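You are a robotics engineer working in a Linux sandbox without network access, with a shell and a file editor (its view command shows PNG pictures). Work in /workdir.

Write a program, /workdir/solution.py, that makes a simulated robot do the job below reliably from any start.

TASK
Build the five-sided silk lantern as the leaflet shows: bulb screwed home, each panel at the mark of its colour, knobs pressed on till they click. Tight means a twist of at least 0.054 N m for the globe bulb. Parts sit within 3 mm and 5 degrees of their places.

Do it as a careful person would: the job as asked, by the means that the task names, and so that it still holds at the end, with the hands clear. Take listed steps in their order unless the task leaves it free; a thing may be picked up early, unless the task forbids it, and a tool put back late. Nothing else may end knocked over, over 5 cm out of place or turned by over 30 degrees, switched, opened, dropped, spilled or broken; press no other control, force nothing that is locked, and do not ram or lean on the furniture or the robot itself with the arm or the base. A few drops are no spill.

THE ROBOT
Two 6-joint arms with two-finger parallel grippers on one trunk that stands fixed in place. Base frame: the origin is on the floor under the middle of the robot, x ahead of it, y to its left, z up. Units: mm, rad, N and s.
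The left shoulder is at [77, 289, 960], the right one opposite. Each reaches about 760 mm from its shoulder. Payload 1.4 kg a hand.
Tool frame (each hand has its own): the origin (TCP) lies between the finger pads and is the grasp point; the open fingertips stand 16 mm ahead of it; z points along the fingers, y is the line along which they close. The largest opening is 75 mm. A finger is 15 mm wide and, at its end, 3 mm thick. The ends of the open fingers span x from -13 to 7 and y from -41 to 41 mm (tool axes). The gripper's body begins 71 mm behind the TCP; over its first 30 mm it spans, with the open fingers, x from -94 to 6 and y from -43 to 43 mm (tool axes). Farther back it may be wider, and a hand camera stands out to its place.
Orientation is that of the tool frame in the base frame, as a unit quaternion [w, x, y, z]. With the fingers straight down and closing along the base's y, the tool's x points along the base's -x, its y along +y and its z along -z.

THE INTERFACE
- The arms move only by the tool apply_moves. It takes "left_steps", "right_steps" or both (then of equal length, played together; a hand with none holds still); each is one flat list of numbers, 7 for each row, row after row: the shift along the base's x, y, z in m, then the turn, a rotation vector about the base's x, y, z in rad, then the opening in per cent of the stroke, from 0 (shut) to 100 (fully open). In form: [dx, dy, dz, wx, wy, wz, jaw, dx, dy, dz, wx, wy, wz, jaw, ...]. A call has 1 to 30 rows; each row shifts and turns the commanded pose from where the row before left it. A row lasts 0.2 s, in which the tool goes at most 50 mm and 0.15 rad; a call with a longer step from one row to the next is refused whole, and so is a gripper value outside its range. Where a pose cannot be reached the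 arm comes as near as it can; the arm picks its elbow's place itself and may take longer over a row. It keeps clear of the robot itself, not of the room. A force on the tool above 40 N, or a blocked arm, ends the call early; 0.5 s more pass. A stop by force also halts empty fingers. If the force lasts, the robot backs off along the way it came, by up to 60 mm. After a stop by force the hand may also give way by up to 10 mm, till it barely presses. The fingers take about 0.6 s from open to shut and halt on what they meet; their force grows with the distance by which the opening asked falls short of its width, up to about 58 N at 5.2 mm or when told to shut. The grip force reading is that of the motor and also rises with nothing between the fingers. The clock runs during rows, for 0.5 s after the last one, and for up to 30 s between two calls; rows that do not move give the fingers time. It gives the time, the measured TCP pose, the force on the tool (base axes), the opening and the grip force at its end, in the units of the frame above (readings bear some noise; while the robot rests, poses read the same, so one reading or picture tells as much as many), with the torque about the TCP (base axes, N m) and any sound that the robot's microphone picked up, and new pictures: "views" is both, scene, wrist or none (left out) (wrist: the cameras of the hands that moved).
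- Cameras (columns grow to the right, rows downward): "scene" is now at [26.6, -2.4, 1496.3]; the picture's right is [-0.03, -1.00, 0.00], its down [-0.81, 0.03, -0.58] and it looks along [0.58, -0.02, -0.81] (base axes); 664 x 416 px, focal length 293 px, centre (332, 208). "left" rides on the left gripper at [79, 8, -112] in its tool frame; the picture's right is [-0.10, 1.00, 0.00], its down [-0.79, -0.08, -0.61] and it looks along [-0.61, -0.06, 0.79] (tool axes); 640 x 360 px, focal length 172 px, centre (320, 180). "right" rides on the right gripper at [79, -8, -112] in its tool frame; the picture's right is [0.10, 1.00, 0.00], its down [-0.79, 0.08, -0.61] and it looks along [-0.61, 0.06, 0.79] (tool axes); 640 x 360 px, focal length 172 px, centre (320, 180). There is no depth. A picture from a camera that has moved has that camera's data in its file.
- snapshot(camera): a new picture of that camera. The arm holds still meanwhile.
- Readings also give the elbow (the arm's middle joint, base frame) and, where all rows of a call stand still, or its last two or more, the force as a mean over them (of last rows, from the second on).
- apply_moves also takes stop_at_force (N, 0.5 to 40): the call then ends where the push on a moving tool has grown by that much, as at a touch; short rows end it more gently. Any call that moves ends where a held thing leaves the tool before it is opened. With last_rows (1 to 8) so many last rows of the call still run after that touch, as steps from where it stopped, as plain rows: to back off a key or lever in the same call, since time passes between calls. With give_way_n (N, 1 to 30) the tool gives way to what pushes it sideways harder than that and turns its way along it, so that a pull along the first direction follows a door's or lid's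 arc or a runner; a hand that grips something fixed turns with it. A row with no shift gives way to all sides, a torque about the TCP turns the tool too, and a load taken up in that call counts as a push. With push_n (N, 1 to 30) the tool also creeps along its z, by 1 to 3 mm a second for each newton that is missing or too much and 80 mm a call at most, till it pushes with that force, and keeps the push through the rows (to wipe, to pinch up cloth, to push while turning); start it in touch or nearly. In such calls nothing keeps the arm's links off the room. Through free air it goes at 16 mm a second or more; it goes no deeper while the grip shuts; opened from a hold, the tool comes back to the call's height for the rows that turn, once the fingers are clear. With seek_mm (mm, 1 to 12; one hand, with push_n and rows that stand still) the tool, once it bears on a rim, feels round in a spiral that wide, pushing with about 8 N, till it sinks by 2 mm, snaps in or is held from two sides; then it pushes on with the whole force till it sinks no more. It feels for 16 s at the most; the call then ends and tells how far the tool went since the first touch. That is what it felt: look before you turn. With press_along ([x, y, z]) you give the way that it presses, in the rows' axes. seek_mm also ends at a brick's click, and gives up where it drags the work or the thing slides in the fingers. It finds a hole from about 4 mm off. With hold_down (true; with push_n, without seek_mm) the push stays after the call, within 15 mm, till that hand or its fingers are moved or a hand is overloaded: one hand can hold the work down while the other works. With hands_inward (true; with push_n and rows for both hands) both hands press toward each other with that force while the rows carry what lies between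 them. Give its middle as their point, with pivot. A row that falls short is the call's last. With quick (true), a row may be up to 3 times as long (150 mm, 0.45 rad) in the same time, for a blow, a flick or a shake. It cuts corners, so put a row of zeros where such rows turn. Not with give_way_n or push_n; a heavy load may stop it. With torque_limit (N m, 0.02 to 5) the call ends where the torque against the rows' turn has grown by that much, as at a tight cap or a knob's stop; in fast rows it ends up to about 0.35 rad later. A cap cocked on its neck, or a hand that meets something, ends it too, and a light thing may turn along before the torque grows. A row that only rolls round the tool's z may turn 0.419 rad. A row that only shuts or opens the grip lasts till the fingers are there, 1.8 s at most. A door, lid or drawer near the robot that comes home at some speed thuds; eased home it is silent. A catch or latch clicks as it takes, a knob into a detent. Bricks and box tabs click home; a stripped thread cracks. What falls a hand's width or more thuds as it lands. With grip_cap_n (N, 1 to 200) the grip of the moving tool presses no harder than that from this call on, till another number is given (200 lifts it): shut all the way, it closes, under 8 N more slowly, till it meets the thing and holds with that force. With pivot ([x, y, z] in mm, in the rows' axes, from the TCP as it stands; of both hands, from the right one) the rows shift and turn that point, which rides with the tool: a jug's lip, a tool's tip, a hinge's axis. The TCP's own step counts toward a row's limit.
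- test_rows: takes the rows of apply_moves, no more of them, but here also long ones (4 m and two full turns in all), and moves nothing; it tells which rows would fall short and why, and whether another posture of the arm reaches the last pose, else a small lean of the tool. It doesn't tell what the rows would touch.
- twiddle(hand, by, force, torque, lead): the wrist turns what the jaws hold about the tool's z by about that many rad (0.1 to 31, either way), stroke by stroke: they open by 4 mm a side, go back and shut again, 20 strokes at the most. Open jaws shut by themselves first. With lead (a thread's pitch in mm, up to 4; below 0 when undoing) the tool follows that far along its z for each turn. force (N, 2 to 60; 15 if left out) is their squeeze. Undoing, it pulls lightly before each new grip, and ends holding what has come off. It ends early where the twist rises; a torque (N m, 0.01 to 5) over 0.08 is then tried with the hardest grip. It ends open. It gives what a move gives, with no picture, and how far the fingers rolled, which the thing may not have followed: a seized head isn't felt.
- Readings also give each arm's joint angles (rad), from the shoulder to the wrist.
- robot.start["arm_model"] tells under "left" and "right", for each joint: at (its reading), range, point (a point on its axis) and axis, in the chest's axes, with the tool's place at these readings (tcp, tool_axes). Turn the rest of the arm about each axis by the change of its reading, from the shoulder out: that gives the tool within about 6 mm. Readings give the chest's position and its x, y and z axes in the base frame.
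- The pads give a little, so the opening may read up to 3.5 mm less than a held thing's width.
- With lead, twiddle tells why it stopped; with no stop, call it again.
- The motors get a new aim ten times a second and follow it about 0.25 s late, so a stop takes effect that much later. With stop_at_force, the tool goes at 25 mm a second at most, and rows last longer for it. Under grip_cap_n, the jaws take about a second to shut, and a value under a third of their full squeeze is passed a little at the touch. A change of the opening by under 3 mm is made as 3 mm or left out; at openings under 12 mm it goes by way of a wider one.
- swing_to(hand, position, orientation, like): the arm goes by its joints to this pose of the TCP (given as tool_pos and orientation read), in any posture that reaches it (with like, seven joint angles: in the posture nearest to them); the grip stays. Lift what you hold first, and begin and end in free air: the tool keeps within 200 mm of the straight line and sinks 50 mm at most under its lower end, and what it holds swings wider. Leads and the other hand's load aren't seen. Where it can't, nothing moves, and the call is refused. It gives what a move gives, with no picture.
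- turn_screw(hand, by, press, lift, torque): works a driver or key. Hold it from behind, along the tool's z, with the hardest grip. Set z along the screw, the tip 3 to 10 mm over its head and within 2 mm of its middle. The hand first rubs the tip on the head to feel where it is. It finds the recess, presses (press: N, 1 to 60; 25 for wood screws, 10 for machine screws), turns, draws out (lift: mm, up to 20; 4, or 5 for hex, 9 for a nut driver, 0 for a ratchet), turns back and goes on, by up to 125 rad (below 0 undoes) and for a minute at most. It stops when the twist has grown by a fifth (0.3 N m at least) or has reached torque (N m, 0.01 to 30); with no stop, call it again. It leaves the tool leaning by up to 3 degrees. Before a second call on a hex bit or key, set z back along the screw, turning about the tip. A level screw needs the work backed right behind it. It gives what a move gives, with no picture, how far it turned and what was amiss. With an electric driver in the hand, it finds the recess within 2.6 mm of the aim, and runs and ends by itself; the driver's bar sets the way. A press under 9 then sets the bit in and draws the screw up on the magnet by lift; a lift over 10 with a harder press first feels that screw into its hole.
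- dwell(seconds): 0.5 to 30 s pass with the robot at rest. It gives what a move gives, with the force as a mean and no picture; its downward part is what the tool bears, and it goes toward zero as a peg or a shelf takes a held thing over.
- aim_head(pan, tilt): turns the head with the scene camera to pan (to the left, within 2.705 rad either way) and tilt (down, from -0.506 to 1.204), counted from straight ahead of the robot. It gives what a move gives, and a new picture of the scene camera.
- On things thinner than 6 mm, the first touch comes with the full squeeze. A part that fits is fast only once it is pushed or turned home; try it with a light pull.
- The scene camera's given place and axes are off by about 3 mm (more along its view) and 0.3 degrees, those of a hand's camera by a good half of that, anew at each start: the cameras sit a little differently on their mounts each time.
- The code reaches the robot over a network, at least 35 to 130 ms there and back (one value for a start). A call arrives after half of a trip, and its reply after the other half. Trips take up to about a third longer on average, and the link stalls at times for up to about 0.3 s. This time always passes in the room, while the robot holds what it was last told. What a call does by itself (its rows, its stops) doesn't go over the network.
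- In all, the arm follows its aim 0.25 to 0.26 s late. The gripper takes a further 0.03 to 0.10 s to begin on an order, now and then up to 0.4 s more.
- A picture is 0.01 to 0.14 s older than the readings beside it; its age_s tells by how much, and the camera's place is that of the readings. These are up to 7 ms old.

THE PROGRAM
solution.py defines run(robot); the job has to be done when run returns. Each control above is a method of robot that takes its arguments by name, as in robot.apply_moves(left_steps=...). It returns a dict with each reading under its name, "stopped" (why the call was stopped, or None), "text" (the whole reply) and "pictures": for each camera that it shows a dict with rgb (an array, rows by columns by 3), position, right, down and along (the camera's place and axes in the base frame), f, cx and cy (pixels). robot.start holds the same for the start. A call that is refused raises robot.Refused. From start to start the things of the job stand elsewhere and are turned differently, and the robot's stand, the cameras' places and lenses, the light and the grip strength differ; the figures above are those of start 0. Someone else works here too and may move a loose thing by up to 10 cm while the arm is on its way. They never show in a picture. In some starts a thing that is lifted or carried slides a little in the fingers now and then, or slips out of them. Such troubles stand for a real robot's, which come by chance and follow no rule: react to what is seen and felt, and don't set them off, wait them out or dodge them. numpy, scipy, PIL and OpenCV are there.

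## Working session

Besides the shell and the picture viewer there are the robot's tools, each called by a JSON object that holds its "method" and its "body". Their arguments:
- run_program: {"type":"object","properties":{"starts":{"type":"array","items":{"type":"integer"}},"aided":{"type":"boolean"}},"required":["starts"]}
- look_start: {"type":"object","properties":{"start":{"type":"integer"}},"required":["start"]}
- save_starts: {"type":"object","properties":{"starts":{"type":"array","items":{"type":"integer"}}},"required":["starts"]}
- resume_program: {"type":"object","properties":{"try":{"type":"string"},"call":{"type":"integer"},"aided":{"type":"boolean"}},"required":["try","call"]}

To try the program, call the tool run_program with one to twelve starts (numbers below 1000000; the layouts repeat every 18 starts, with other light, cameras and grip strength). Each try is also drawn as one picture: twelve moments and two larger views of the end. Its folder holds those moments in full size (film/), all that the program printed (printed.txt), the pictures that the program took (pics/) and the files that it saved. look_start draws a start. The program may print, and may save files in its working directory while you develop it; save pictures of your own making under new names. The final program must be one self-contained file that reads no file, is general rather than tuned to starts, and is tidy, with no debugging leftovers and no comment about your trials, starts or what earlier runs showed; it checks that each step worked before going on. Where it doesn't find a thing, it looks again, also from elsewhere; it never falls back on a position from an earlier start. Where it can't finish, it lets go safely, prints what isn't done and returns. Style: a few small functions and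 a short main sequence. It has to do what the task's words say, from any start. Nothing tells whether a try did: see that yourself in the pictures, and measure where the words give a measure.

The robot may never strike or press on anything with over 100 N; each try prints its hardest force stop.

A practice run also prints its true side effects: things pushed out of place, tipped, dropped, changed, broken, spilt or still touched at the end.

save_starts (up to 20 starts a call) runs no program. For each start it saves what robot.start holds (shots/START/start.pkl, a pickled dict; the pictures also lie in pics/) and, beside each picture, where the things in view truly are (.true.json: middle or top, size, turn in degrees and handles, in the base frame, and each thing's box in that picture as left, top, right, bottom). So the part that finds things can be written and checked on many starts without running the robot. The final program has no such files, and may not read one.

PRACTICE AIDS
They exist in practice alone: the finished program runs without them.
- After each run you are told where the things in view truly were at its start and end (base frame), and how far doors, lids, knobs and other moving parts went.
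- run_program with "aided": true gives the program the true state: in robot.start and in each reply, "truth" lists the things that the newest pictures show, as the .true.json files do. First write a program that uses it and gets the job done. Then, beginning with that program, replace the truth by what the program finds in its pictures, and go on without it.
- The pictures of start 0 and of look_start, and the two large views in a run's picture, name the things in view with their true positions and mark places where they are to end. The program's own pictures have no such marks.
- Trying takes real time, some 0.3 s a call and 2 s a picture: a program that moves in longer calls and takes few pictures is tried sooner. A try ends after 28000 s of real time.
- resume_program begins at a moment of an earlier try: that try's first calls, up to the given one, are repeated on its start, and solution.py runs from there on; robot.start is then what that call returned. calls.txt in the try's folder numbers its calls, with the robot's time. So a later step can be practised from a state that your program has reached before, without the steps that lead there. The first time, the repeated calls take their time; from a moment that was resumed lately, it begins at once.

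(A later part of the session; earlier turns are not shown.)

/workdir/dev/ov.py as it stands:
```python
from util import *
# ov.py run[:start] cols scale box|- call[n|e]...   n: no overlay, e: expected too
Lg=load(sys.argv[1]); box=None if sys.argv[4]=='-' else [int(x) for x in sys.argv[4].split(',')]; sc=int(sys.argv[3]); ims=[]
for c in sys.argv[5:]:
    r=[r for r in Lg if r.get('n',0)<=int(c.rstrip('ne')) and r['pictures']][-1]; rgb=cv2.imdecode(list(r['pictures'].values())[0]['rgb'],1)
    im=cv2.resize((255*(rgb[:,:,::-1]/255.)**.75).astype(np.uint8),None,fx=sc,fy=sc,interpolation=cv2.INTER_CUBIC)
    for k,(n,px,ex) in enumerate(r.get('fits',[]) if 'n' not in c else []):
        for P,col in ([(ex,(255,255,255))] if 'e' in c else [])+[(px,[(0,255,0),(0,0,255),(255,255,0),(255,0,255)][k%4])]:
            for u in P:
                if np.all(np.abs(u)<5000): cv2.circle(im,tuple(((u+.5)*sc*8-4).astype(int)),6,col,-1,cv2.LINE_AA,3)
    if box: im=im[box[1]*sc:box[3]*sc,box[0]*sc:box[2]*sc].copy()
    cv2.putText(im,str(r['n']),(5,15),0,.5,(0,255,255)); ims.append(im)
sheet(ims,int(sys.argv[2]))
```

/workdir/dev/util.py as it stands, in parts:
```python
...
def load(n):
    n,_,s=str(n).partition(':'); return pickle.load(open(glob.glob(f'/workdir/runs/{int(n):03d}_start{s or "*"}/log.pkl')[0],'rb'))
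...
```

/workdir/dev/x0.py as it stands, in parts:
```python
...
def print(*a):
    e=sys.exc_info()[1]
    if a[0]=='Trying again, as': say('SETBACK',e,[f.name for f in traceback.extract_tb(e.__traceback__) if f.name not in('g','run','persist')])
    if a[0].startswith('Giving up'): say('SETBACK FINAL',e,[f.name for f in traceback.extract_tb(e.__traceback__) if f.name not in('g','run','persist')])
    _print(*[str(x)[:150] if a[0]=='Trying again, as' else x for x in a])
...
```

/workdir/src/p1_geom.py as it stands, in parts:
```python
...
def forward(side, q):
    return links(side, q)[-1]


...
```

```bash
cd /workdir/runs; for s in 4 0 1; do echo == $s; awk '/work place/{f=1} /size_up/{exit} f{print}' 045_start$s/say.txt | cut -c1-150; done
```

```text
== 4
14   work place [400.0 -12.0 740.0] [-79.1 -56.3 -0.1 0.0 -0.0 24.7] [0.7 1.5 0.4 0.4 0.5]
17     l see base 217/0.73 [2.7 0.4 3.1 -0.6 -0.2 -0.2] 
20     l see base 219/0.73 [-1.4 -2.1 -0.1 -0.2 0.0 -0.3] 
26     l see base 144/0.45 [6.1 -3.1 0.1 -2.4 0.9 -19.2] 
28     l see base 279/0.85 [-2.6 -0.9 -0.1 0.8 -0.1 -2.2] 
30     l see base 279/0.84 [-0.6 -0.4 -0.4 0.9 -0.0 -0.4] 
32     l see base 287/0.87 [-0.7 -0.5 -0.1 0.9 0.0 -0.2] 
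34     l see base 280/0.85 [-0.6 -0.6 -0.3 0.8 0.1 0.4] 
38     l see base 283/0.83 [6.3 3.9 0.8 0.2 -0.8 0.3] 
38     l see base 287/0.84 [-0.1 -0.1 0.3 0.9 -0.5 -0.0] 
38    truth base [10.1 0.0 30.0] y-90 t0;
39 CHECKPOINT s3
39   slid off by [23.5 15.5 0.0 0.1 -0.1 2.6] [1.5 1.8 0.4 0.4 0.8]
41   spot bulb [499.0 384.6 745.8] 0.57
41     l see bulb 50/0.86 [3.2 0.6 -0.7 0.2 0.1 4.5] 
== 0
14   work place [432.0 -76.0 740.0] [-106.4 -34.0 -0.4 0.0 0.0 18.5] [0.9 inf 0.4 0.4 0.5]
16     r see base 333/0.88 [3.6 2.4 3.8 0.3 -0.5 -0.6] 
19     r see base 345/0.92 [-0.5 2.3 -0.0 0.0 -0.0 0.1] 
24     r see base 158/0.49 [-0.5 6.0 -1.6 -2.0 0.8 -19.0] 
26     r see base 287/0.86 [0.8 -1.5 -0.5 -0.1 0.7 -0.8] 
28     r see base 277/0.83 [-0.5 0.2 -0.8 -0.3 0.8 -0.3] 
30     r see base 275/0.82 [-0.3 0.2 -0.9 -0.4 0.7 0.1] 
34     r see base 312/0.84 [0.5 1.5 -0.2 0.3 -0.1 0.0] 
34     r see base 312/0.84 [0.0 0.0 -0.9 -0.1 0.5 -0.0] 
34 SETBACK a side of the base is out of reach ['slide_base']
34   work place [432.0 -92.0 740.0] [-6.5 -20.8 -0.0 -0.0 -0.0 4.3] [2.3 1.7 0.6 0.6 0.9]
36     r see base 287/0.97 [0.4 -2.2 3.1 -0.2 -0.4 0.1] 
39     r see base 279/0.97 [0.2 -0.4 -0.1 -0.1 -0.1 -0.0] 
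43     r see base 255/0.93 [-0.8 -2.1 0.2 -0.2 -0.1 0.1] 
45     r see base 231/0.84 [-0.4 -0.2 -0.2 -0.4 0.1 2.6] 
47     r see base 236/0.86 [-0.3 -0.2 -0.2 -0.4 0.1 1.7] 
49     r see base 247/0.89 [-0.3 -0.6 -0.1 -0.4 0.1 1.4] 
51     r see base 255/0.90 [0.0 -0.6 -0.3 -0.5 0.0 0.4] 
55     r see base 319/0.96 [0.3 3.6 -0.1 0.6 0.1 0.4] 
55     r see base 320/0.96 [0.0 -0.0 -0.4 0.0 0.1 -0.0] 
55    truth base [10.1 -0.0 30.0] y-90 t0;
56 CHECKPOINT s3
56   slid off by [2.7 8.5 -0.0 0.0 -0.0 0.1] [2.4 2.0 0.6 0.6 1.1]
59   spot bulb [553.0 389.8 745.6] 0.74
59     l see bulb 47/0.84 [0.3 4.2 -1.4 -0.0 0.1 -1.9] 
== 1
14   work place [424.0 -156.0 740.0] [37.0 -36.3 -0.3 0.0 0.0 -89.5] [0.4 0.4 1.0 1.3 1.0]
16     r see base 298/0.98 [4.6 1.6 4.8 0.6 -0.7 -0.6] 
18     r see base 299/0.99 [-0.7 1.7 0.0 0.1 -0.0 -0.1] 
23     r see base 268/0.98 [1.6 -0.2 -0.4 -0.4 -0.6 14.1] 
25     r see base 269/0.98 [2.0 1.3 -1.0 -0.7 -0.6 19.9] 
27     r see base 280/0.99 [1.0 0.8 -1.0 -0.7 -0.5 8.6] 
29     r see base 278/0.98 [-0.3 -0.3 -0.7 -0.6 -0.6 1.2] 
31     r see base 282/0.99 [-0.4 -0.1 -0.7 -0.6 -0.5 0.5] 
35     r see base 304/0.99 [-1.6 2.3 0.4 0.5 -0.1 0.4] 
35     r see base 304/0.99 [-0.1 0.0 -0.2 -0.0 -0.4 -0.0] 
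35 SETBACK a side of the base is out of reach ['slide_base']
35   work place [400.0 -164.0 740.0] [-12.9 -24.2 -0.0 -0.0 -0.0 -1.7] [0.6 0.6 1.2 1.3 0.7]
37     r see base 285/0.93 [-2.0 -2.6 1.0 -0.2 0.2 -0.2] 
39     r see base 278/0.94 [0.7 -0.5 0.1 -0.1 0.0 0.1] 
44     r see base 242/0.87 [-1.6 -3.2 0.4 -0.4 0.1 -4.8] 
46     r see base 239/0.86 [-0.6 -0.5 0.4 -0.5 0.1 -0.7] 
48     r see base 240/0.87 [-0.3 -0.0 -0.1 -0.5 0.1 -0.1] 
50     r see base 248/0.89 [0.1 -0.3 -0.2 -0.5 0.1 -0.1] 
54     r see base 266/0.88 [0.5 2.6 -0.9 0.5 0.1 0.0] 
54     r see base 266/0.88 [0.0 -0.0 -0.9 -0.0 0.1 -0.0] 
54    truth base [10.1 0.0 30.0] y-90 t0;
55 CHECKPOINT s3
55   slid off by [-0.5 3.7 -0.0 0.0 0.0 0.3] [0.6 0.6 1.3 1.3 0.8]
58   spot bulb [357.5 326.5 745.5] 0.71
58     l see bulb 47/0.84 [-3.3 3.7 -1.1 -0.0 0.1 -3.8] 
```

```bash
cd /workdir/dev; cat > a85.py <<'E'
from util import *
np.set_printoptions(precision=0)
L=load(sys.argv[1]); a,b=int(sys.argv[2]),int(sys.argv[3]); arm=sys.argv[4]; key=sys.argv[5]
for r in L:
    if a<=r['n']<=b:
        if r['call']=='snapshot':
            if key!='-': print(r['n'],'     ',*[(np.array(t['centre']),t['yaw'],t.get('tilt')) for t in r.get('truth',[]) if key in t['name']][-int(sys.argv[6]) if len(sys.argv)>6 else 0:])
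        elif arm!='-' and arm+'_tool_pos' in r:
            f=r.get('follow'); print(r['n'],np.array(r[arm+'_tool_pos']),'aim',forward(1 if arm=='left' else -1,f['aim'])[:3,3] if f else '','F',np.array(r[arm+'_wrist_force']),'T %.2f'%r[arm+'_wrist_torque'][2],r[arm+'_opening'])
E
python a85.py 45:4 20 38 left base; python a85.py 45:0 20 34 right base;  python a85.py 45:16 296 352 - post 1; python a85.py 45:16 1160 1312 - post 1 | awk 'NR%8==0'
```

```text
20       (array([488.,  45., 770.]), -84.0, 0)
21 [479.  56. 794.] aim [478.  58. 782.] F [-0. -1.  1.] T 0.01 56.0
22 [479.  52. 793.] aim [476.  50. 782.] F [-1.  1.  0.] T 0.02 56.0
23 [480.  52. 793.] aim [478.  52. 782.] F [0. 0. 0.] T -0.04 56.0
24 [480.  50. 792.] aim  F [-0.  0.  3.] T -0.04 32.8
25 [439.  23. 798.] aim [410. -12. 817.] F [ 7.  4. -2.] T 0.05 30.3
26       (array([454.,  21., 770.]), -74.0, 0)
27 [423.  12. 800.] aim [397. -21. 815.] F [ 5.  4. -4.] T -0.17 29.8
28       (array([439.,  14., 770.]), -62.0, 0)
29 [420.   9. 800.] aim [383. -25. 801.] F [8. 5. 2.] T -0.44 29.6
30       (array([436.,  12., 770.]), -60.0, 0)
31 [416.   6. 801.] aim [374. -31. 798.] F [8. 8. 1.] T -0.27 29.5
32       (array([433.,  10., 770.]), -57.0, 0)
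33 [414.   4. 801.] aim [369. -41. 793.] F [7. 9. 3.] T -0.07 29.4
34       (array([431.,   8., 770.]), -56.0, 0)
35 [417.   6. 800.] aim [404.   5. 784.] F [1. 1. 5.] T -0.01 29.4
36 [411.   4. 796.] aim  F [ 0. -0.  1.] T 0.00 56.4
37 [400.  -5. 850.] aim [403.  -9. 866.] F [ 0. -0. -2.] T -0.01 56.4
38       (array([431.,   8., 770.]), -56.0, 0)
20 [542. -54. 791.] aim [544. -51. 782.] F [-4. -2.  0.] T 0.00 56.0
21 [541. -52. 790.] aim [538. -51. 783.] F [-2. -1.  0.] T 0.02 56.0
22 [540. -51. 790.] aim  F [-2. -2.  2.] T 0.13 32.8
23 [462. -79. 795.] aim [447. -73. 815.] F [ 7.  1. -6.] T -0.23 29.8
24       (array([477., -69., 770.]), -96.0, 0)
25 [448. -79. 797.] aim [436. -82. 814.] F [ 6.  4. -4.] T -0.32 29.1
26       (array([461., -63., 770.]), -79.0, 0)
27 [442. -84. 798.] aim [428. -94. 811.] F [ 6.  4. -6.] T -0.31 28.8
28       (array([453., -64., 770.]), -75.0, 0)
29 [436. -90. 798.] aim [ 420. -105.  807.] F [ 8.  5. -6.] T -0.23 28.6
30       (array([447., -69., 770.]), -74.0, 0)
31 [437. -89. 798.] aim [433. -97. 801.] F [ 2.  3. -2.] T -0.10 28.6
32 [434. -93. 798.] aim  F [ 2.  0. -0.] T 0.01 55.6
33 [ 428. -110.  848.] aim [ 424. -111.  854.] F [ 2.  1. -1.] T 0.01 55.6
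34       (array([447., -69., 770.]), -74.0, 0)
296       (array([ 554., -433.,  816.]), -177.0, 0)
299       (array([ 554., -433.,  816.]), -177.0, 0)
311       (array([ 552., -436.,  816.]), -170.0, 3)
314       (array([ 552., -436.,  816.]), -170.0, 3)
322       (array([ 548., -434.,  855.]), -170.0, 3)
324       (array([ 335., -150.,  866.]), -120.0, 2)
328       (array([ 341., -149.,  851.]), -120.0, 0)
340       (array([ 343., -149.,  852.]), -120.0, 1)
352       (array([ 341., -148.,  872.]), -120.0, 1)
1205       (array([ 337., -150.,  854.]), -120.0, 0)
1257       (array([ 338., -150.,  852.]), -121.0, 0)
```

```bash
cd /workdir/runs; awk '/TAKE blue/{f=1} f{print} /SETBACK no grasp/{exit}' 045_start4/say.txt | grep -v "see base" | cut -c1-130 | tail -48; cd ../dev; python a85.py 45:14 647 770 - knob | awk 'NR%5==0' | cut -c1-200
```

```text
432 TAKE blue panel right cost 2.1 lean 50 50 [408.9 -184.3 746.3]
435     r see panel rack 240/0.74 [0.5 1.3 -0.5 -0.2 0.6 -0.4] 
435     r see blue panel 24/0.34 [-0.6 -0.5 -0.1 -0.4 -0.2 -0.3] BAD
441     r see panel rack 210/0.79 [0.5 -0.5 0.3 -0.1 -0.0 -0.1] 
441     r see blue panel 19/0.22 [-0.5 0.9 -0.0 0.3 0.1 -0.1] BAD
447   gripped 3.1 [0.7 0.0 0.8 0.0 -0.2 0.0] F [-0.6 -0.3 0.4]
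453    glide [-2.6 -0.6 117.9 -0.4 0.7 -0.2] F [0.5 -0.5 -0.1] o 3.1
454    aimed [-0.1 -2.5 117.1 -0.6 0.7 -0.5] F [0.5 -0.5 -0.1] o 3.1
461    settle [-0.9 1.1 184.7 4.0 -1.2 -0.1] F [-0.2 -1.1 -0.8] o 3.1
462    dip [3.5 -14.7 110.0 -7.0 -0.4 -0.3] F [-1.2 -2.3 7.6] o 3.1
463    dip [9.9 -22.7 106.0 -9.3 -1.9 -0.5] F [0.2 -0.1 12.0] o 3.2
464    glide [9.8 -0.3 106.0 1.0 -3.3 -0.6] F [-0.1 1.0 7.8] o 3.1
465    glide [1.0 2.8 121.8 0.5 -0.4 -0.5] F [0.4 -3.7 -2.6] o 3.1
466    aimed [0.5 2.4 122.2 0.4 -0.3 -0.4] F [0.4 -3.7 -2.6] o 3.1
473    settle [0.4 3.8 159.1 2.4 -0.7 -0.0] F [-1.1 -2.1 -1.7] o 3.1
475    dip [7.0 7.2 121.0 -1.2 -1.0 -0.4] F [-0.6 1.5 9.3] o 3.1
476    dip [7.7 9.3 122.3 -1.1 -1.1 -0.5] F [0.7 0.1 4.4] o 3.1
477    dip [11.3 2.6 112.9 -3.1 -2.1 -0.8] F [0.7 -0.3 8.0] o 3.2
478    glide [-0.0 -0.5 116.0 -0.6 -0.3 -0.0] F [1.8 3.9 1.5] o 3.1
479    glide [-4.0 -21.3 140.1 -0.3 0.1 0.1] F [0.7 3.0 0.2] o 3.1
480   witness at [-3.0 237.0 46.4] lean 49
482     l held blue panel 64/0.84 [11.0 -0.4 -30.1 0.0 17.8 -0.0] 
482 SETBACK the blue panel has turned in the fingers ['set_panel', 'build_in', 'bring', 'put', 'enter', 'take_aim']
482 SETBACK no grasp takes the blue panel to its place ['set_panel', 'build_in', 'bring', 'next_move']
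674       (array([392., -30., 749.]), -22.0, 81) (array([239.,  61., 792.]), -66.0, 0) (array([ 330., -189.,  905.]), 141.0, 0) (array([ 275., -124.,  905.]), -32.0, 0) (array([321., -53., 905.]), -14
709       (array([392., -30., 749.]), -22.0, 81) (array([ 409., -158.,  905.]), -131.0, 0) (array([ 330., -189.,  905.]), 141.0, 0) (array([ 275., -124.,  905.]), -32.0, 0)
723       (array([392., -30., 749.]), -22.0, 81) (array([ 409., -158.,  905.]), -131.0, 0) (array([ 330., -189.,  905.]), 141.0, 0) (array([ 275., -124.,  905.]), -32.0, 0)
739       (array([392., -30., 749.]), -22.0, 81) (array([ 409., -158.,  905.]), -131.0, 0) (array([ 330., -189.,  905.]), 141.0, 0)
755       (array([392., -30., 749.]), -22.0, 81) (array([ 409., -158.,  905.]), -131.0, 0) (array([ 330., -189.,  905.]), 141.0, 0) (array([ 275., -124.,  905.]), -32.0, 0)
766       (array([392., -30., 749.]), -22.0, 81) (array([ 409., -158.,  905.]), -131.0, 0) (array([ 330., -189.,  905.]), 141.0, 0)
```

```bash
cd /workdir/dev; cat > a86.py <<'E'
from util import *
np.set_printoptions(precision=1)
L=load(sys.argv[1]); a,b=int(sys.argv[2]),int(sys.argv[3])
for r in L:
    f=r.get('follow')
    if a<=r['n']<=b and f:
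        sd=1 if f['arm']=='left' else -1
        print(r['n'],'q0',np.degrees(f['q0']),'want',np.degrees(f['goal'][-1]-f['q0']),'lead',np.degrees(f['aim']-f['goal'][-1]),'got',np.degrees(f['q']-f['q0']))
E
python a86.py 45:4 452 461; python ov.py 45:16 2 4 240,110,400,260 311n 314n
```

```text
452 q0 [ 52.2  44.4  41.4  73.9 136.7  64.4] want [-0.1  0.   0.  -0.7  0.1 -0.3] lead [-0.5 -1.2  0.9 -0.7  0.7 -0.6] got [ 0.  -0.  -1.6  0.6  0.1 -0.1]
453 q0 [ 52.2  44.4  39.9  74.6 136.8  64.3] want [ 0.7  3.4  2.2 -6.3  0.4  0.8] lead [ 0.2  1.   0.9 -0.7  0.7  0.3] got [ 0.8  4.8 -0.7 -3.7 -0.   1.3]
455 q0 [ 52.9  49.3  39.2  70.8 136.8  65.6] want [ 0.2  0.   0.  -0.7  0.3 -0.5] lead [ 0.2 -0.4  0.9 -0.7  0.7 -0.4] got [ 0.3  0.6 -2.5  0.6  0.1 -0.1]
456 q0 [ 53.2  49.9  36.7  71.4 136.9  65.5] want [ 0.   0.   0.   0.3  0.4 -0.3] lead [ 0.2 -1.   0.9  0.4  0.7 -0.7] got [ 0.  -0.1 -1.4  1.9  0.1 -0.1]
457 q0 [ 53.2  49.8  35.3  73.3 137.   65.4] want [-0.1  0.   0.  -0.6  0.2 -0.2] lead [-0.2 -0.9  0.9 -0.7  0.7 -0.7] got [ 0.  -0.  -0.6  0.3  0.1 -0.2]
458 q0 [ 53.2  49.8  34.7  73.6 137.1  65.2] want [-0.   0.   0.  -0.4  0.1 -0. ] lead [-0.3 -0.9  0.9 -0.7  0.7 -0.7] got [ 0.  -0.1 -2.2  0.9  0.  -0.1]
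459 q0 [ 53.2  49.7  32.5  74.4 137.1  65.1] want [0.  0.  0.  0.2 0.2 0.1] lead [-0.3 -0.8  0.9  0.3  0.7  0.3] got [ 0.  -0.  -2.6  2.5  0.2  0.4]
460 q0 [ 53.2  49.7  29.9  76.9 137.3  65.5] want [-0.   0.   0.  -0.5 -0.  -0.3] lead [-0.3 -0.8  0.9 -0.7  0.7 -0.3] got [ 0.   1.1 -4.3  2.   0.1  0.1]
461 q0 [ 53.2  50.8  25.6  78.9 137.4  65.6] want [ 0.1  0.   0.   0.3  0.1 -0.3] lead [ 0.2 -1.7  0.9  0.4  0.5 -0.7] got [ 0.1  1.4 -7.4  4.9 -0.  -0.1]
```

View /workdir/tmp/a.png

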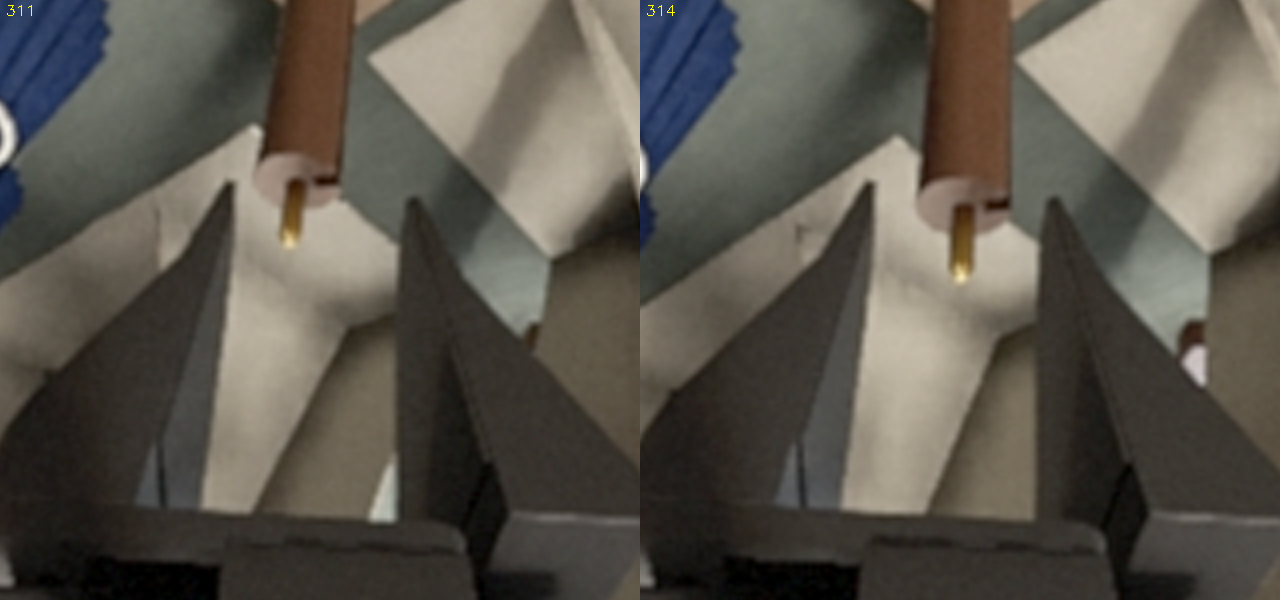

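```bash
cd /workdir; wc -l src/*; cat src/p1* src/p2*
```

```text
  176 src/p1_geom.py
  309 src/p2_vision.py
  119 src/p3_parts.py
  185 src/p4_arm.py
  214 src/p5_room.py
  104 src/p6_survey.py
  110 src/p7_plan.py
  281 src/p8_skills.py
  229 src/p9_job.py
 1727 total
import contextlib
import copy
import itertools
import math
from collections import namedtuple

import cv2
import numpy as np
from scipy.linalg import block_diag
from scipy.optimize import linear_sum_assignment
from scipy.sparse.csgraph import dijkstra
from scipy.spatial import ConvexHull
from scipy.spatial.transform import Rotation

# ---------------------------------------------------------------- geometry (mm, rad, 4x4 poses)

rad = math.radians
FIFTH = 2 * math.pi / 5
UP = np.array([0.0, 0.0, 1.0])


def shift(x=0.0, y=0.0, z=0.0):
    pose = np.eye(4)
    pose[:3, 3] = x, y, z
    return pose


def turn(axis, angle):
    """Turn about x, y or z (0, 1, 2); an array of angles gives an array of poses."""
    i, j = (axis + 1) % 3, (axis + 2) % 3
    pose = np.tile(np.eye(4), np.shape(angle) + (1, 1))
    pose[..., i, i] = pose[..., j, j] = np.cos(angle)
    pose[..., j, i] = np.sin(angle)
    pose[..., i, j] = -np.sin(angle)
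    return pose


def inv(pose):
    return np.linalg.inv(pose)


def place(pose, points):
    return np.asarray(points) @ np.swapaxes(pose[..., :3, :3], -1, -2) + (
        pose[..., None, :3, 3] if np.ndim(points) > 1 else pose[..., :3, 3])


def nudged(pose, twist):
    """The pose shifted by twist[:3] and turned about its own origin by twist[3:], in outer axes."""
    out = pose.copy()
    out[:3, :3] = Rotation.from_rotvec(twist[3:]).as_matrix() @ pose[:3, :3]
    out[:3, 3] += twist[:3]
    return out


def twist_to(a, b):
    return np.r_[b[:3, 3] - a[:3, 3], Rotation.from_matrix(b[:3, :3] @ a[:3, :3].T).as_rotvec()]


def near(a, b, distance, degrees):
    return np.all(np.linalg.norm(twist_to(a, b).reshape(2, 3), axis=1) < [distance, rad(degrees)])


def raised(pose, height):
    return shift(z=height) @ pose


def unit(v):
    return v / np.maximum(np.linalg.norm(v, axis=-1, keepdims=True), 1e-9)


def heading(v):
    return math.atan2(v[1], v[0])


def wrapped(angle, period=2 * math.pi):
    return (angle + period / 2) % period - period / 2


def upright(point, yaw=0.0):
    return shift(*point) @ turn(2, yaw)


def set_down(pose):
    """The pose made level, on the table."""
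    return upright((*pose[:2, 3], TABLE), heading(pose[:3, 0]))


def spins(count):
    return turn(2, 2 * math.pi * np.arange(count) / count)


def along(direction):
    """A turn that takes z to the direction by the shortest way."""
    azimuth = heading(direction)
    return turn(2, azimuth) @ turn(1, math.atan2(math.hypot(*direction[:2]), direction[2])) @ turn(2, -azimuth)


def polygon(count, radius, z=0.0):
    angles = 2 * math.pi * np.arange(count) / count
    return np.c_[radius * np.cos(angles), radius * np.sin(angles), np.full(count, z)]


def rectangle(xs, ys, z=0.0):
    return np.array([[xs[0], ys[0], z], [xs[1], ys[0], z], [xs[1], ys[1], z], [xs[0], ys[1], z]], float)


def box_corners(xs, ys, zs):
    return np.array(list(itertools.product(xs, ys, zs)), float)


# ---------------------------------------------------------------- arm kinematics

JOINTS = [0, 1, 3, 4, 5, 6]
LIMITS = np.array([[-2.58, -1.53, 0.45, -1.535, 0.04, -2.059], [3.01, 2.05, 3.05, 1.535, 3.1, 2.059]])
UPPER_ARM, FOREARM, WRIST_DROP = 264.0, (245.0, 60.0), 74.0
TOOL = turn(1, math.pi) @ shift(44.0, 0.0, 166.3)


def hand_pose(point, yaw, lean=0.0):
    """Tool pose with the fingers down and the camera behind; lean tips the fingers towards yaw."""
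    return upright(point, yaw) @ turn(1, math.pi - lean)


def hand_poses(point, yaws, leans):
    """The tool poses for all pairs of these yaws and leans, in degrees."""
    return hand_pose(point, *np.radians(list(itertools.product(yaws, leans))).T)


def shoulder(side):
    return np.array([60.0, 300.0 * side, 960.0])


def links(side, q):
    """Frames of the six joints and of the tool; side is +1 for left, and q may be an array of postures."""
    q = np.moveaxis(np.asarray(q), -1, 0)
    steps = [shift(*shoulder(side)) @ turn(2, -side * q[0]),
             shift(x=20) @ turn(1, q[1]),
             shift(z=UPPER_ARM) @ turn(1, q[2] - math.pi / 2),
             shift(FOREARM[0], 0, FOREARM[1]) @ turn(1, q[3] - math.pi / 2),
             shift(z=-WRIST_DROP) @ turn(0, side * (q[4] - math.pi / 2)),
             turn(2, side * q[5]), TOOL]
    return list(itertools.accumulate(steps, np.matmul))


def forward(side, q):
    return links(side, q)[-1]


def jacobian(side, q):
    *frames, tool = links(side, q)
    axes = [f[:3, k] * s for f, k, s in zip(frames, (2, 1, 1, 1, 0, 2), (-side, 1, 1, 1, side, side))]
    return np.array([np.r_[np.cross(a, tool[:3, 3] - f[:3, 3]), a] for a, f in zip(axes, frames)]).T


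def inverse(side, pose):
    """Joint angles for a tool pose (or an array of them); the arm is stretched where it is too far."""
    wrist = pose @ inv(TOOL)
    x, y, z = np.moveaxis(wrist[..., :3, 3] - shoulder(side), -1, 0)
    azimuth = np.arctan2(y, x)
    m = turn(2, -azimuth) @ wrist
    pitch = np.arctan2(m[..., 0, 2], m[..., 2, 2])
    out, up = np.hypot(x, y) - 20 + WRIST_DROP * np.sin(pitch), z + WRIST_DROP * np.cos(pitch)
    fore = math.hypot(*FOREARM)
    bend = np.arccos(np.clip((out ** 2 + up ** 2 - UPPER_ARM ** 2 - fore ** 2) / (2 * UPPER_ARM * fore), -1, 1))
    q2 = np.arctan2(out, up) - np.arctan2(fore * np.sin(bend), UPPER_ARM + fore * np.cos(bend))
    q3 = bend + heading(FOREARM)
    return np.stack([-side * azimuth, q2, q3, pitch + math.pi - q2 - q3,
                     math.pi / 2 - side * np.arcsin(np.clip(m[..., 1, 2], -1, 1)),
                     side * np.arctan2(m[..., 1, 0], m[..., 1, 1])], -1)


def leeway(q):
    """How far the posture is from the nearest joint limit."""
    return np.minimum(q - LIMITS[0], LIMITS[1] - q).min(-1)


# ---------------------------------------------------------------- pictures

# Hue and its spread (degrees), then the ranges of saturation and brightness, all from log(RGB).
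MATERIALS = {
    "wood": (61, 11, 0.27, 1.1, 3.7, 9.0),
    "walnut": (50, 13, 0.3, 1.4, 2.4, 4.3),
    "brass": (74, 10, 0.75, 9.0, 2.8, 9.0),
    "gold": (71, 12, 0.23, 9.0, 2.6, 9.0),
    "white": (0, 999, -1.0, 0.26, 4.85, 9.0),
    "ivory": (65, 18, -1.0, 0.36, 3.9, 9.0),
    "any": (0, 999, -1.0, 9.0, 0.0, 9.0),
    "black": (0, 999, -1.0, 1.2, 0.0, 4.45),
    "red": (30, 11, 0.6, 9.0, 2.6, 9.0),
    "yellow": (82, 8, 0.6, 9.0, 3.3, 9.0),
    "green": (135, 22, 0.3, 9.0, 2.6, 9.0),
    "blue": (255, 18, 0.35, 9.0, 2.4, 9.0),
    "purple": (303, 18, 0.35, 9.0, 2.4, 9.0),
}
COLOURS = ("red", "yellow", "green", "blue", "purple")
BLENDS = {"silk": dict.fromkeys(COLOURS, 1.0), "glass": {"white": 1.0, "ivory": 0.45},
          "pine": {"wood": 1.0, "walnut": 0.6}, "polish": {"brass": 1.0, "gold": 0.6}}
LAYER = {name: k for k, name in enumerate([*MATERIALS, *BLENDS])}


def within(value, low, high, soft):
    return np.clip(np.minimum(value - low, high - value) / soft + 0.5, 0, 1)


def tones(rgb):
    r, g, b = np.moveaxis(np.log(rgb + 8), -1, 0)
    warm, sunny = r - g, (r + g - 2 * b) / math.sqrt(3)
    return np.degrees(np.arctan2(sunny, warm)), np.hypot(warm, sunny), (r + g + b) / 3


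class Picture:
    """A camera picture with its pose and, for each material, a map of how much a pixel looks like it."""

    def __init__(self, data):
        self.rgb = np.asarray(data["rgb"], np.float32)
        self.focal, self.centre = data["f"], np.array([data["cx"], data["cy"]]) - 0.5
        self.pose = shift(*data["position"])
        self.pose[:3, :3] = Rotation.from_matrix(np.c_[data["right"], data["down"], data["along"]]).as_matrix()
        hue, saturation, brightness = tones(cv2.GaussianBlur(self.rgb, (0, 0), 0.5))
        maps = [np.exp(-0.5 * (wrapped(hue - h, 360) / spread) ** 2) * within(saturation, s0, s1, 0.16)
                * within(brightness, b0, b1, 0.8) for h, spread, s0, s1, b0, b1 in MATERIALS.values()]
        maps += [np.max([share * maps[LAYER[name]] for name, share in blend.items()], 0) for blend in BLENDS.values()]
        self.maps = np.array(maps, np.float32)
        self.maps[:, [0, -1]] = self.maps[:, :, [0, -1]] = 0

    @property
    def eye(self):
        return self.pose[:3, 3]

    def pixels(self, points):
        local = (points - self.eye) @ self.pose[:3, :3]
        return local[..., :2] / np.maximum(local[..., 2:], 1.0) * self.focal + self.centre

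    def on_level(self, pixel, z):
        ray = self.pose[:3, :3] @ np.r_[(pixel - self.centre) / self.focal, 1.0]
        return self.eye + ray * (z - self.eye[2]) / ray[2]

    def contains(self, pixels):
        return np.all((pixels > 3) & (pixels < np.array(self.rgb.shape[1::-1]) - 4), -1)

    def likeness(self, layer, pixels):
        height, width = self.maps.shape[1:]
        u, v = np.moveaxis(pixels + 0.5, -1, 0)
        return self.maps[layer, v.clip(0, height - 1).astype(int), u.clip(0, width - 1).astype(int)]

    def outward(self, points, tangents):
        """Pixels of edge points, and the edges' normals there, pointing away from the material."""
        pixels = self.pixels(points)
        along = unit(self.pixels(points + 0.1 * tangents) - pixels)
        return pixels, np.stack([-along[..., 1], along[..., 0]], -1)

    def find_edges(self, pixels, normals, layers, reach):
        """Offsets along the normals to the nearest steps out of each material, and their quality."""
        steps = np.arange(-reach - 2, reach + 2.01, 0.5)
        line = pixels[:, None] + steps[:, None] * normals[:, None]
        beside = (normals[:, ::-1] * [0.7, -0.7])[:, None]
        profile = sum(cv2.remap(self.rgb, (line + k * beside).astype(np.float32), None, cv2.INTER_CUBIC,
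                                borderMode=cv2.BORDER_REPLICATE) for k in (-1, 0, 1)) / 3
        like = self.likeness(layers[:, None], line)
        slope = np.linalg.norm(profile[:, 2:] - profile[:, :-2], axis=2)
        before, peak, after = slope[:, 1:-3], slope[:, 2:-2], slope[:, 3:-1]
        quality = ((peak >= before) & (peak >= after) & (peak > 5)) * peak / (peak + 15) \
            * like[:, :-6] * (1.25 - like[:, 6:]) * np.exp(-0.5 * (steps[3:-3] / reach) ** 2)
        rows, best = np.arange(len(pixels)), quality.argmax(1)
        a, b, c = before[rows, best], peak[rows, best], after[rows, best]
        return steps[3:-3][best] + 0.25 * (a - c) / np.minimum(a - 2 * b + c, -1e-6), quality[rows, best]


# ---------------------------------------------------------------- shapes, and fitting them to pictures

def hidden(points, eye, solids):
    """Which points have a convex solid between them and the eye."""
    mask = np.zeros(len(points), bool)
    for planes in solids:
        start = points @ planes[:, :3].T + planes[:, 3]
        rate = (eye - points) @ planes[:, :3].T
        cross = -start / np.where(np.abs(rate) < 1e-9, 1e-9, rate)
        enter = np.where(rate <= -1e-9, cross, 0).max(1)
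        mask |= np.maximum(enter, 0) < np.where(rate > -1e-9, cross, 1).min(1)
    return mask


class Shape:
    """The edges that a thing shows, each with its material on the left, and the convex bodies that it is made of.

    A plain thing is of one material throughout, so that only its silhouette shows."""

    def __init__(self, plain=False):
        self.plain, self.edges, self.cones, self.balls, self.bodies, self.corners = plain, [], [], [], [], []

    def face(self, corners, material, step=3.0, cut_out=False, sides=None):
        """A flat face, counter-clockwise from outside; cut_out makes it a patch within that material."""
        corners = np.asarray(corners, float)
        normal = unit(np.cross(corners - corners.mean(0), np.roll(corners, -1, 0) - corners.mean(0)).sum(0))
        for k in range(len(corners)) if sides is None else sides:
            a, b = corners[k], corners[(k + 1) % len(corners)]
            for part in np.linspace(0, 1, max(1, round(np.linalg.norm(b - a) / step)) + 2)[1:-1]:
                self.edges.append([*(a + part * (b - a)), *unit(a - b if cut_out else b - a), LAYER[material],
                                   self.plain, *normal])
        return self

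    def prism(self, outline, height, material, step=3.0):
        low, high = np.asarray(outline, float), np.asarray(outline) + height * UP
        for k in range(len(low)):
            self.face([low[k - 1], low[k], high[k], high[k - 1]], material, step)
        return self.face(high, material, step).face(low[::-1], material, step).body(np.r_[low, high])

    def rim(self, z, radius, material, count=24):
        """The lower end of a cylinder's wall."""
        for x, y, _ in polygon(count, 1.0):
            self.edges.append([radius * x, radius * y, z, -y, x, 0, LAYER[material], self.plain, x, y, 0])
        return self

    def cone(self, low, high, material, step=3.0):
        """A wall turned about z, between two (height, radius) pairs."""
        slope = (high[1] - low[1]) / (high[0] - low[0])
        for z, r in np.linspace(low, high, round((high[0] - low[0]) / step) + 3)[1:-1]:
            self.cones.append([z, r, slope, LAYER[material]])
        return self.turned(low, high)

    def ball(self, z, radius, material):
        self.balls.append((z * UP, radius, LAYER[material]))
        return self.turned(*[(z + radius * math.sin(a), radius * math.cos(a)) for a in np.linspace(-1.3, 1.3, 5)])

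    def turned(self, *profile):
        return self.body(np.vstack([polygon(10, r, z) for z, r in profile]))

    def body(self, corners):
        self.bodies.append(np.unique(ConvexHull(corners).equations.round(5), axis=0))
        self.corners.extend(corners)
        return self

    def solids(self, pose, grow=0.0):
        """The bodies, each as its bounding planes."""
        back = inv(pose)
        return [planes @ back - [0, 0, 0, grow] for planes in self.bodies]

    def distance(self, pose, points):
        """How far the points are from the bodies at the least."""
        local = place(inv(pose), points)
        found = np.maximum(local - np.max(self.corners, 0), np.min(self.corners, 0) - local).max(-1)
        near = found < 70
        found[near] = np.maximum(found[near], np.min(
            [(local[near] @ planes[:, :3].T + planes[:, 3]).max(-1) for planes in self.bodies], 0))
        return found

    def filling(self):
        """Points about a finger's width apart that fill the bodies."""
        ticks = [np.linspace(a, b, int((b - a) / 14) + 2) for a, b in zip(np.min(self.corners, 0), np.max(self.corners, 0))]
        points = box_corners(*ticks)
        return np.r_[points[self.distance(np.eye(4), points) < 4], self.corners[::3]]

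    def outline(self, pose, eye, others=()):
        """Points, tangents and materials of the edges that can be seen from the eye."""
        local = place(inv(pose), eye)
        edges, parts = np.reshape(self.edges, (-1, 11)), [np.zeros((0, 7))]
        edges = edges[(unit(local - edges[:, :3]) * edges[:, 8:]).sum(1) > 0.1 * (1 - edges[:, 7]), :8]
        z, r, slope, layer = np.reshape(self.cones, (-1, 4)).T
        cosine = (r + slope * (local[2] - z)) / math.hypot(*local[:2])
        for angle in heading(local) + np.arccos(cosine.clip(-1, 1)) * [[-1], [1]]:
            normals = np.c_[np.cos(angle), np.sin(angle), -slope]
            points = np.c_[r[:, None] * normals[:, :2], z]
            parts.append(np.c_[points, unit(np.cross(local - points, normals)), layer][np.abs(cosine) < 1])
        for centre, radius, layer in self.balls:
            sine = min(radius / np.linalg.norm(local - centre), 1.0)
            normals = polygon(round(9 * radius ** 0.5), math.sqrt(1 - sine ** 2), sine) @ along(local - centre)[:3, :3].T
            points = centre + radius * normals
            parts.append(np.c_[points, unit(np.cross(local - points, normals)), np.full(len(points), layer)])
        found = np.r_[edges, np.insert(np.vstack(parts), 7, self.plain, 1)]
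        points, tangents = place(pose, found[:, :3]), found[:, 3:6] @ pose[:3, :3].T
        behind = points + 200 * found[:, 7:] * unit(points - eye)
        seen = ~hidden(behind, eye, self.solids(pose, -0.2)) & ~hidden(points, eye, others)
        return points[seen], tangents[seen], found[seen, 6].astype(int)


class Group:
    """Shapes that are fast to each other, each given with its pose in the group's frame."""

    def __init__(self, *members):
        self.members = list(members)

    def solids(self, pose, grow=0.0):
        return [solid for shape, at in self.members for solid in shape.solids(pose @ at, grow)]

    def distance(self, pose, points):
        return np.min([shape.distance(pose @ at, points) for shape, at in self.members], 0)

    def outline(self, pose, eye, others=()):
        solids = [shape.solids(pose @ at, -0.3) for shape, at in self.members]
        parts = [shape.outline(pose @ at, eye, sum(solids[:k] + solids[k + 1:], list(others)))
                 for k, (shape, at) in enumerate(self.members)]
        return tuple(map(np.concatenate, zip(*parts)))


def scores(picture, outline, origin, twists, gaps):
    """How well an outline parts its materials from the rest, when nudged by each twist; gaps are in pixels."""
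    points, tangents, layers = (values[::len(outline[0]) // 100 + 1] for values in outline)
    points = points + twists[:, None, :3] + np.cross(twists[:, None, 3:], points - origin)
    pixels, normals = picture.outward(points, tangents)
    normals *= np.resize(gaps, len(layers))[:, None]
    parted = picture.likeness(layers, pixels - normals) - picture.likeness(layers, pixels + normals)
    return parted.sum(1) / max(len(layers), 8)


def narrow(picture, others, shape, expected, covariance, random):
    """Draw poses from the covariance, and then ever closer round those that suit the picture best."""
    root, mean, scatter = np.linalg.cholesky(covariance), np.zeros(6), 1.3 * np.eye(6)
    outline = shape.outline(expected, picture.eye, others)
    size = picture.focal / np.linalg.norm(picture.eye - expected[:3, 3])
    for widest in np.clip(size * np.array([9, 7, 5, 3, 2]), 2.5, 16):
        draws = mean + random.normal(size=(800, 6)) @ scatter.T
        merit = scores(picture, outline, expected[:3, 3], draws @ root.T, np.geomspace(2, widest, 3))
        best = draws[np.argsort(0.003 * (draws ** 2).sum(1) - merit)[:20]]
        mean, scatter = best[:8].mean(0), np.linalg.cholesky(np.cov(best.T) + 0.1 * scatter @ scatter.T)
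    return nudged(expected, root @ best[0])


def locate(picture, others, shape, expected, covariance, enough=0.85, tries=6):
    """The best of some fits that start from the expected pose and from different searches."""
    random, task = np.random.default_rng(0), (picture, others, shape, expected, covariance)
    fits = [Fit(*task, reaches=(8, 6, 4, 3, 2, 1.5))]
    while len(fits) <= tries and not any(fit.share > enough for fit in fits):
        fits.append(Fit(*task, narrow(*task, random)))
    return max(fits, key=lambda fit: fit.count * fit.share)


def scan(picture, shape, cells, step, others=(), allowed=None):
    """The poses that suit the picture best, one for each cell: a pose that is shifted over a square of 100 mm."""
    ticks = np.arange(-50, 50, step)
    twists = np.c_[box_corners(ticks, ticks, [0]), np.zeros((len(ticks) ** 2, 3))]
    found = []
    for cell in cells:
        free = twists[allowed(cell, twists[:, :3])] if allowed else twists
        if len(free):
            merit = scores(picture, shape.outline(cell, picture.eye, others), cell[:3, 3], free, (1.5, 0.4 * step))
            found.append((merit.max(), nudged(cell, free[merit.argmax()])))
    return [pose for _, pose in sorted(found, key=lambda pair: -pair[0])]


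def spread(sigmas, about=np.eye(4), thing=None):
    """Covariance of a thing's twist from standard deviations (mm and degrees) along and about a frame's axes."""
    root = np.kron(np.eye(2), about[:3, :3]) * np.r_[sigmas[:3], np.radians(sigmas[3:])]
    if thing is not None:
        root[:3] += np.cross(root[3:].T, thing[:3, 3] - about[:3, 3]).T
    return root @ root.T


class Fit:
    """A shape's pose fitted to the edges in a picture, held near an expected pose; other solids may hide it in part.

    Glare and blur make all edges seem to lie a little in or out, which is a seventh unknown (in pixels)."""
    EDGE_NOISE, EDGE_BIAS = 0.5, 0.3

    def __init__(self, picture, others, shape, expected, covariance, start=None, reaches=(5, 4, 3, 2, 1.5)):
        self.pose = expected if start is None else start
        prior = np.linalg.inv(block_diag(covariance, self.EDGE_BIAS ** 2))
        for reach in reaches:
            rows, gaps, quality = self.measure(picture, others, shape, reach)
            step, off = np.zeros(7), np.r_[twist_to(self.pose, expected), 0]
            for _ in range(5):
                misfit = gaps - rows @ step
                weights = (quality > 0.08) / (1 + (misfit / (0.3 * reach)) ** 2) ** 2 / self.EDGE_NOISE ** 2
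                information = rows.T * weights @ rows + prior
                step = np.linalg.solve(information, rows.T @ (weights * gaps) + prior @ off)
            self.pose = nudged(self.pose, step[:6])
        self.covariance = np.linalg.inv(information)[:6, :6]
        self.information = np.linalg.inv(self.covariance) - prior[:6, :6]
        self.count = int(((quality > 0.08) & (np.abs(misfit) < 0.6)).sum())
        self.share = self.count / max(len(gaps), 14)
        self.good = self.share > (0.33 if self.count > 80 else 0.4)

    def measure(self, picture, others, shape, reach):
        points, tangents, layers = shape.outline(self.pose, picture.eye, others)
        pixels, normals = picture.outward(points, tangents)
        keep = picture.contains(pixels)
        if not keep.any():
            return np.zeros((0, 7)), np.zeros(0), np.zeros(0)
        points, pixels, normals = points[keep], pixels[keep], normals[keep]
        depth = (points - picture.eye) @ picture.pose[:3, 2]
        pull = np.c_[normals * picture.focal, -((pixels - picture.centre) * normals).sum(1)] / depth[:, None]
        pull = pull @ picture.pose[:3, :3].T
        rows = np.c_[pull, np.cross(points - self.pose[:3, 3], pull), np.ones(len(pull))]
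        return (rows, *picture.find_edges(pixels, normals, layers[keep], reach))
```

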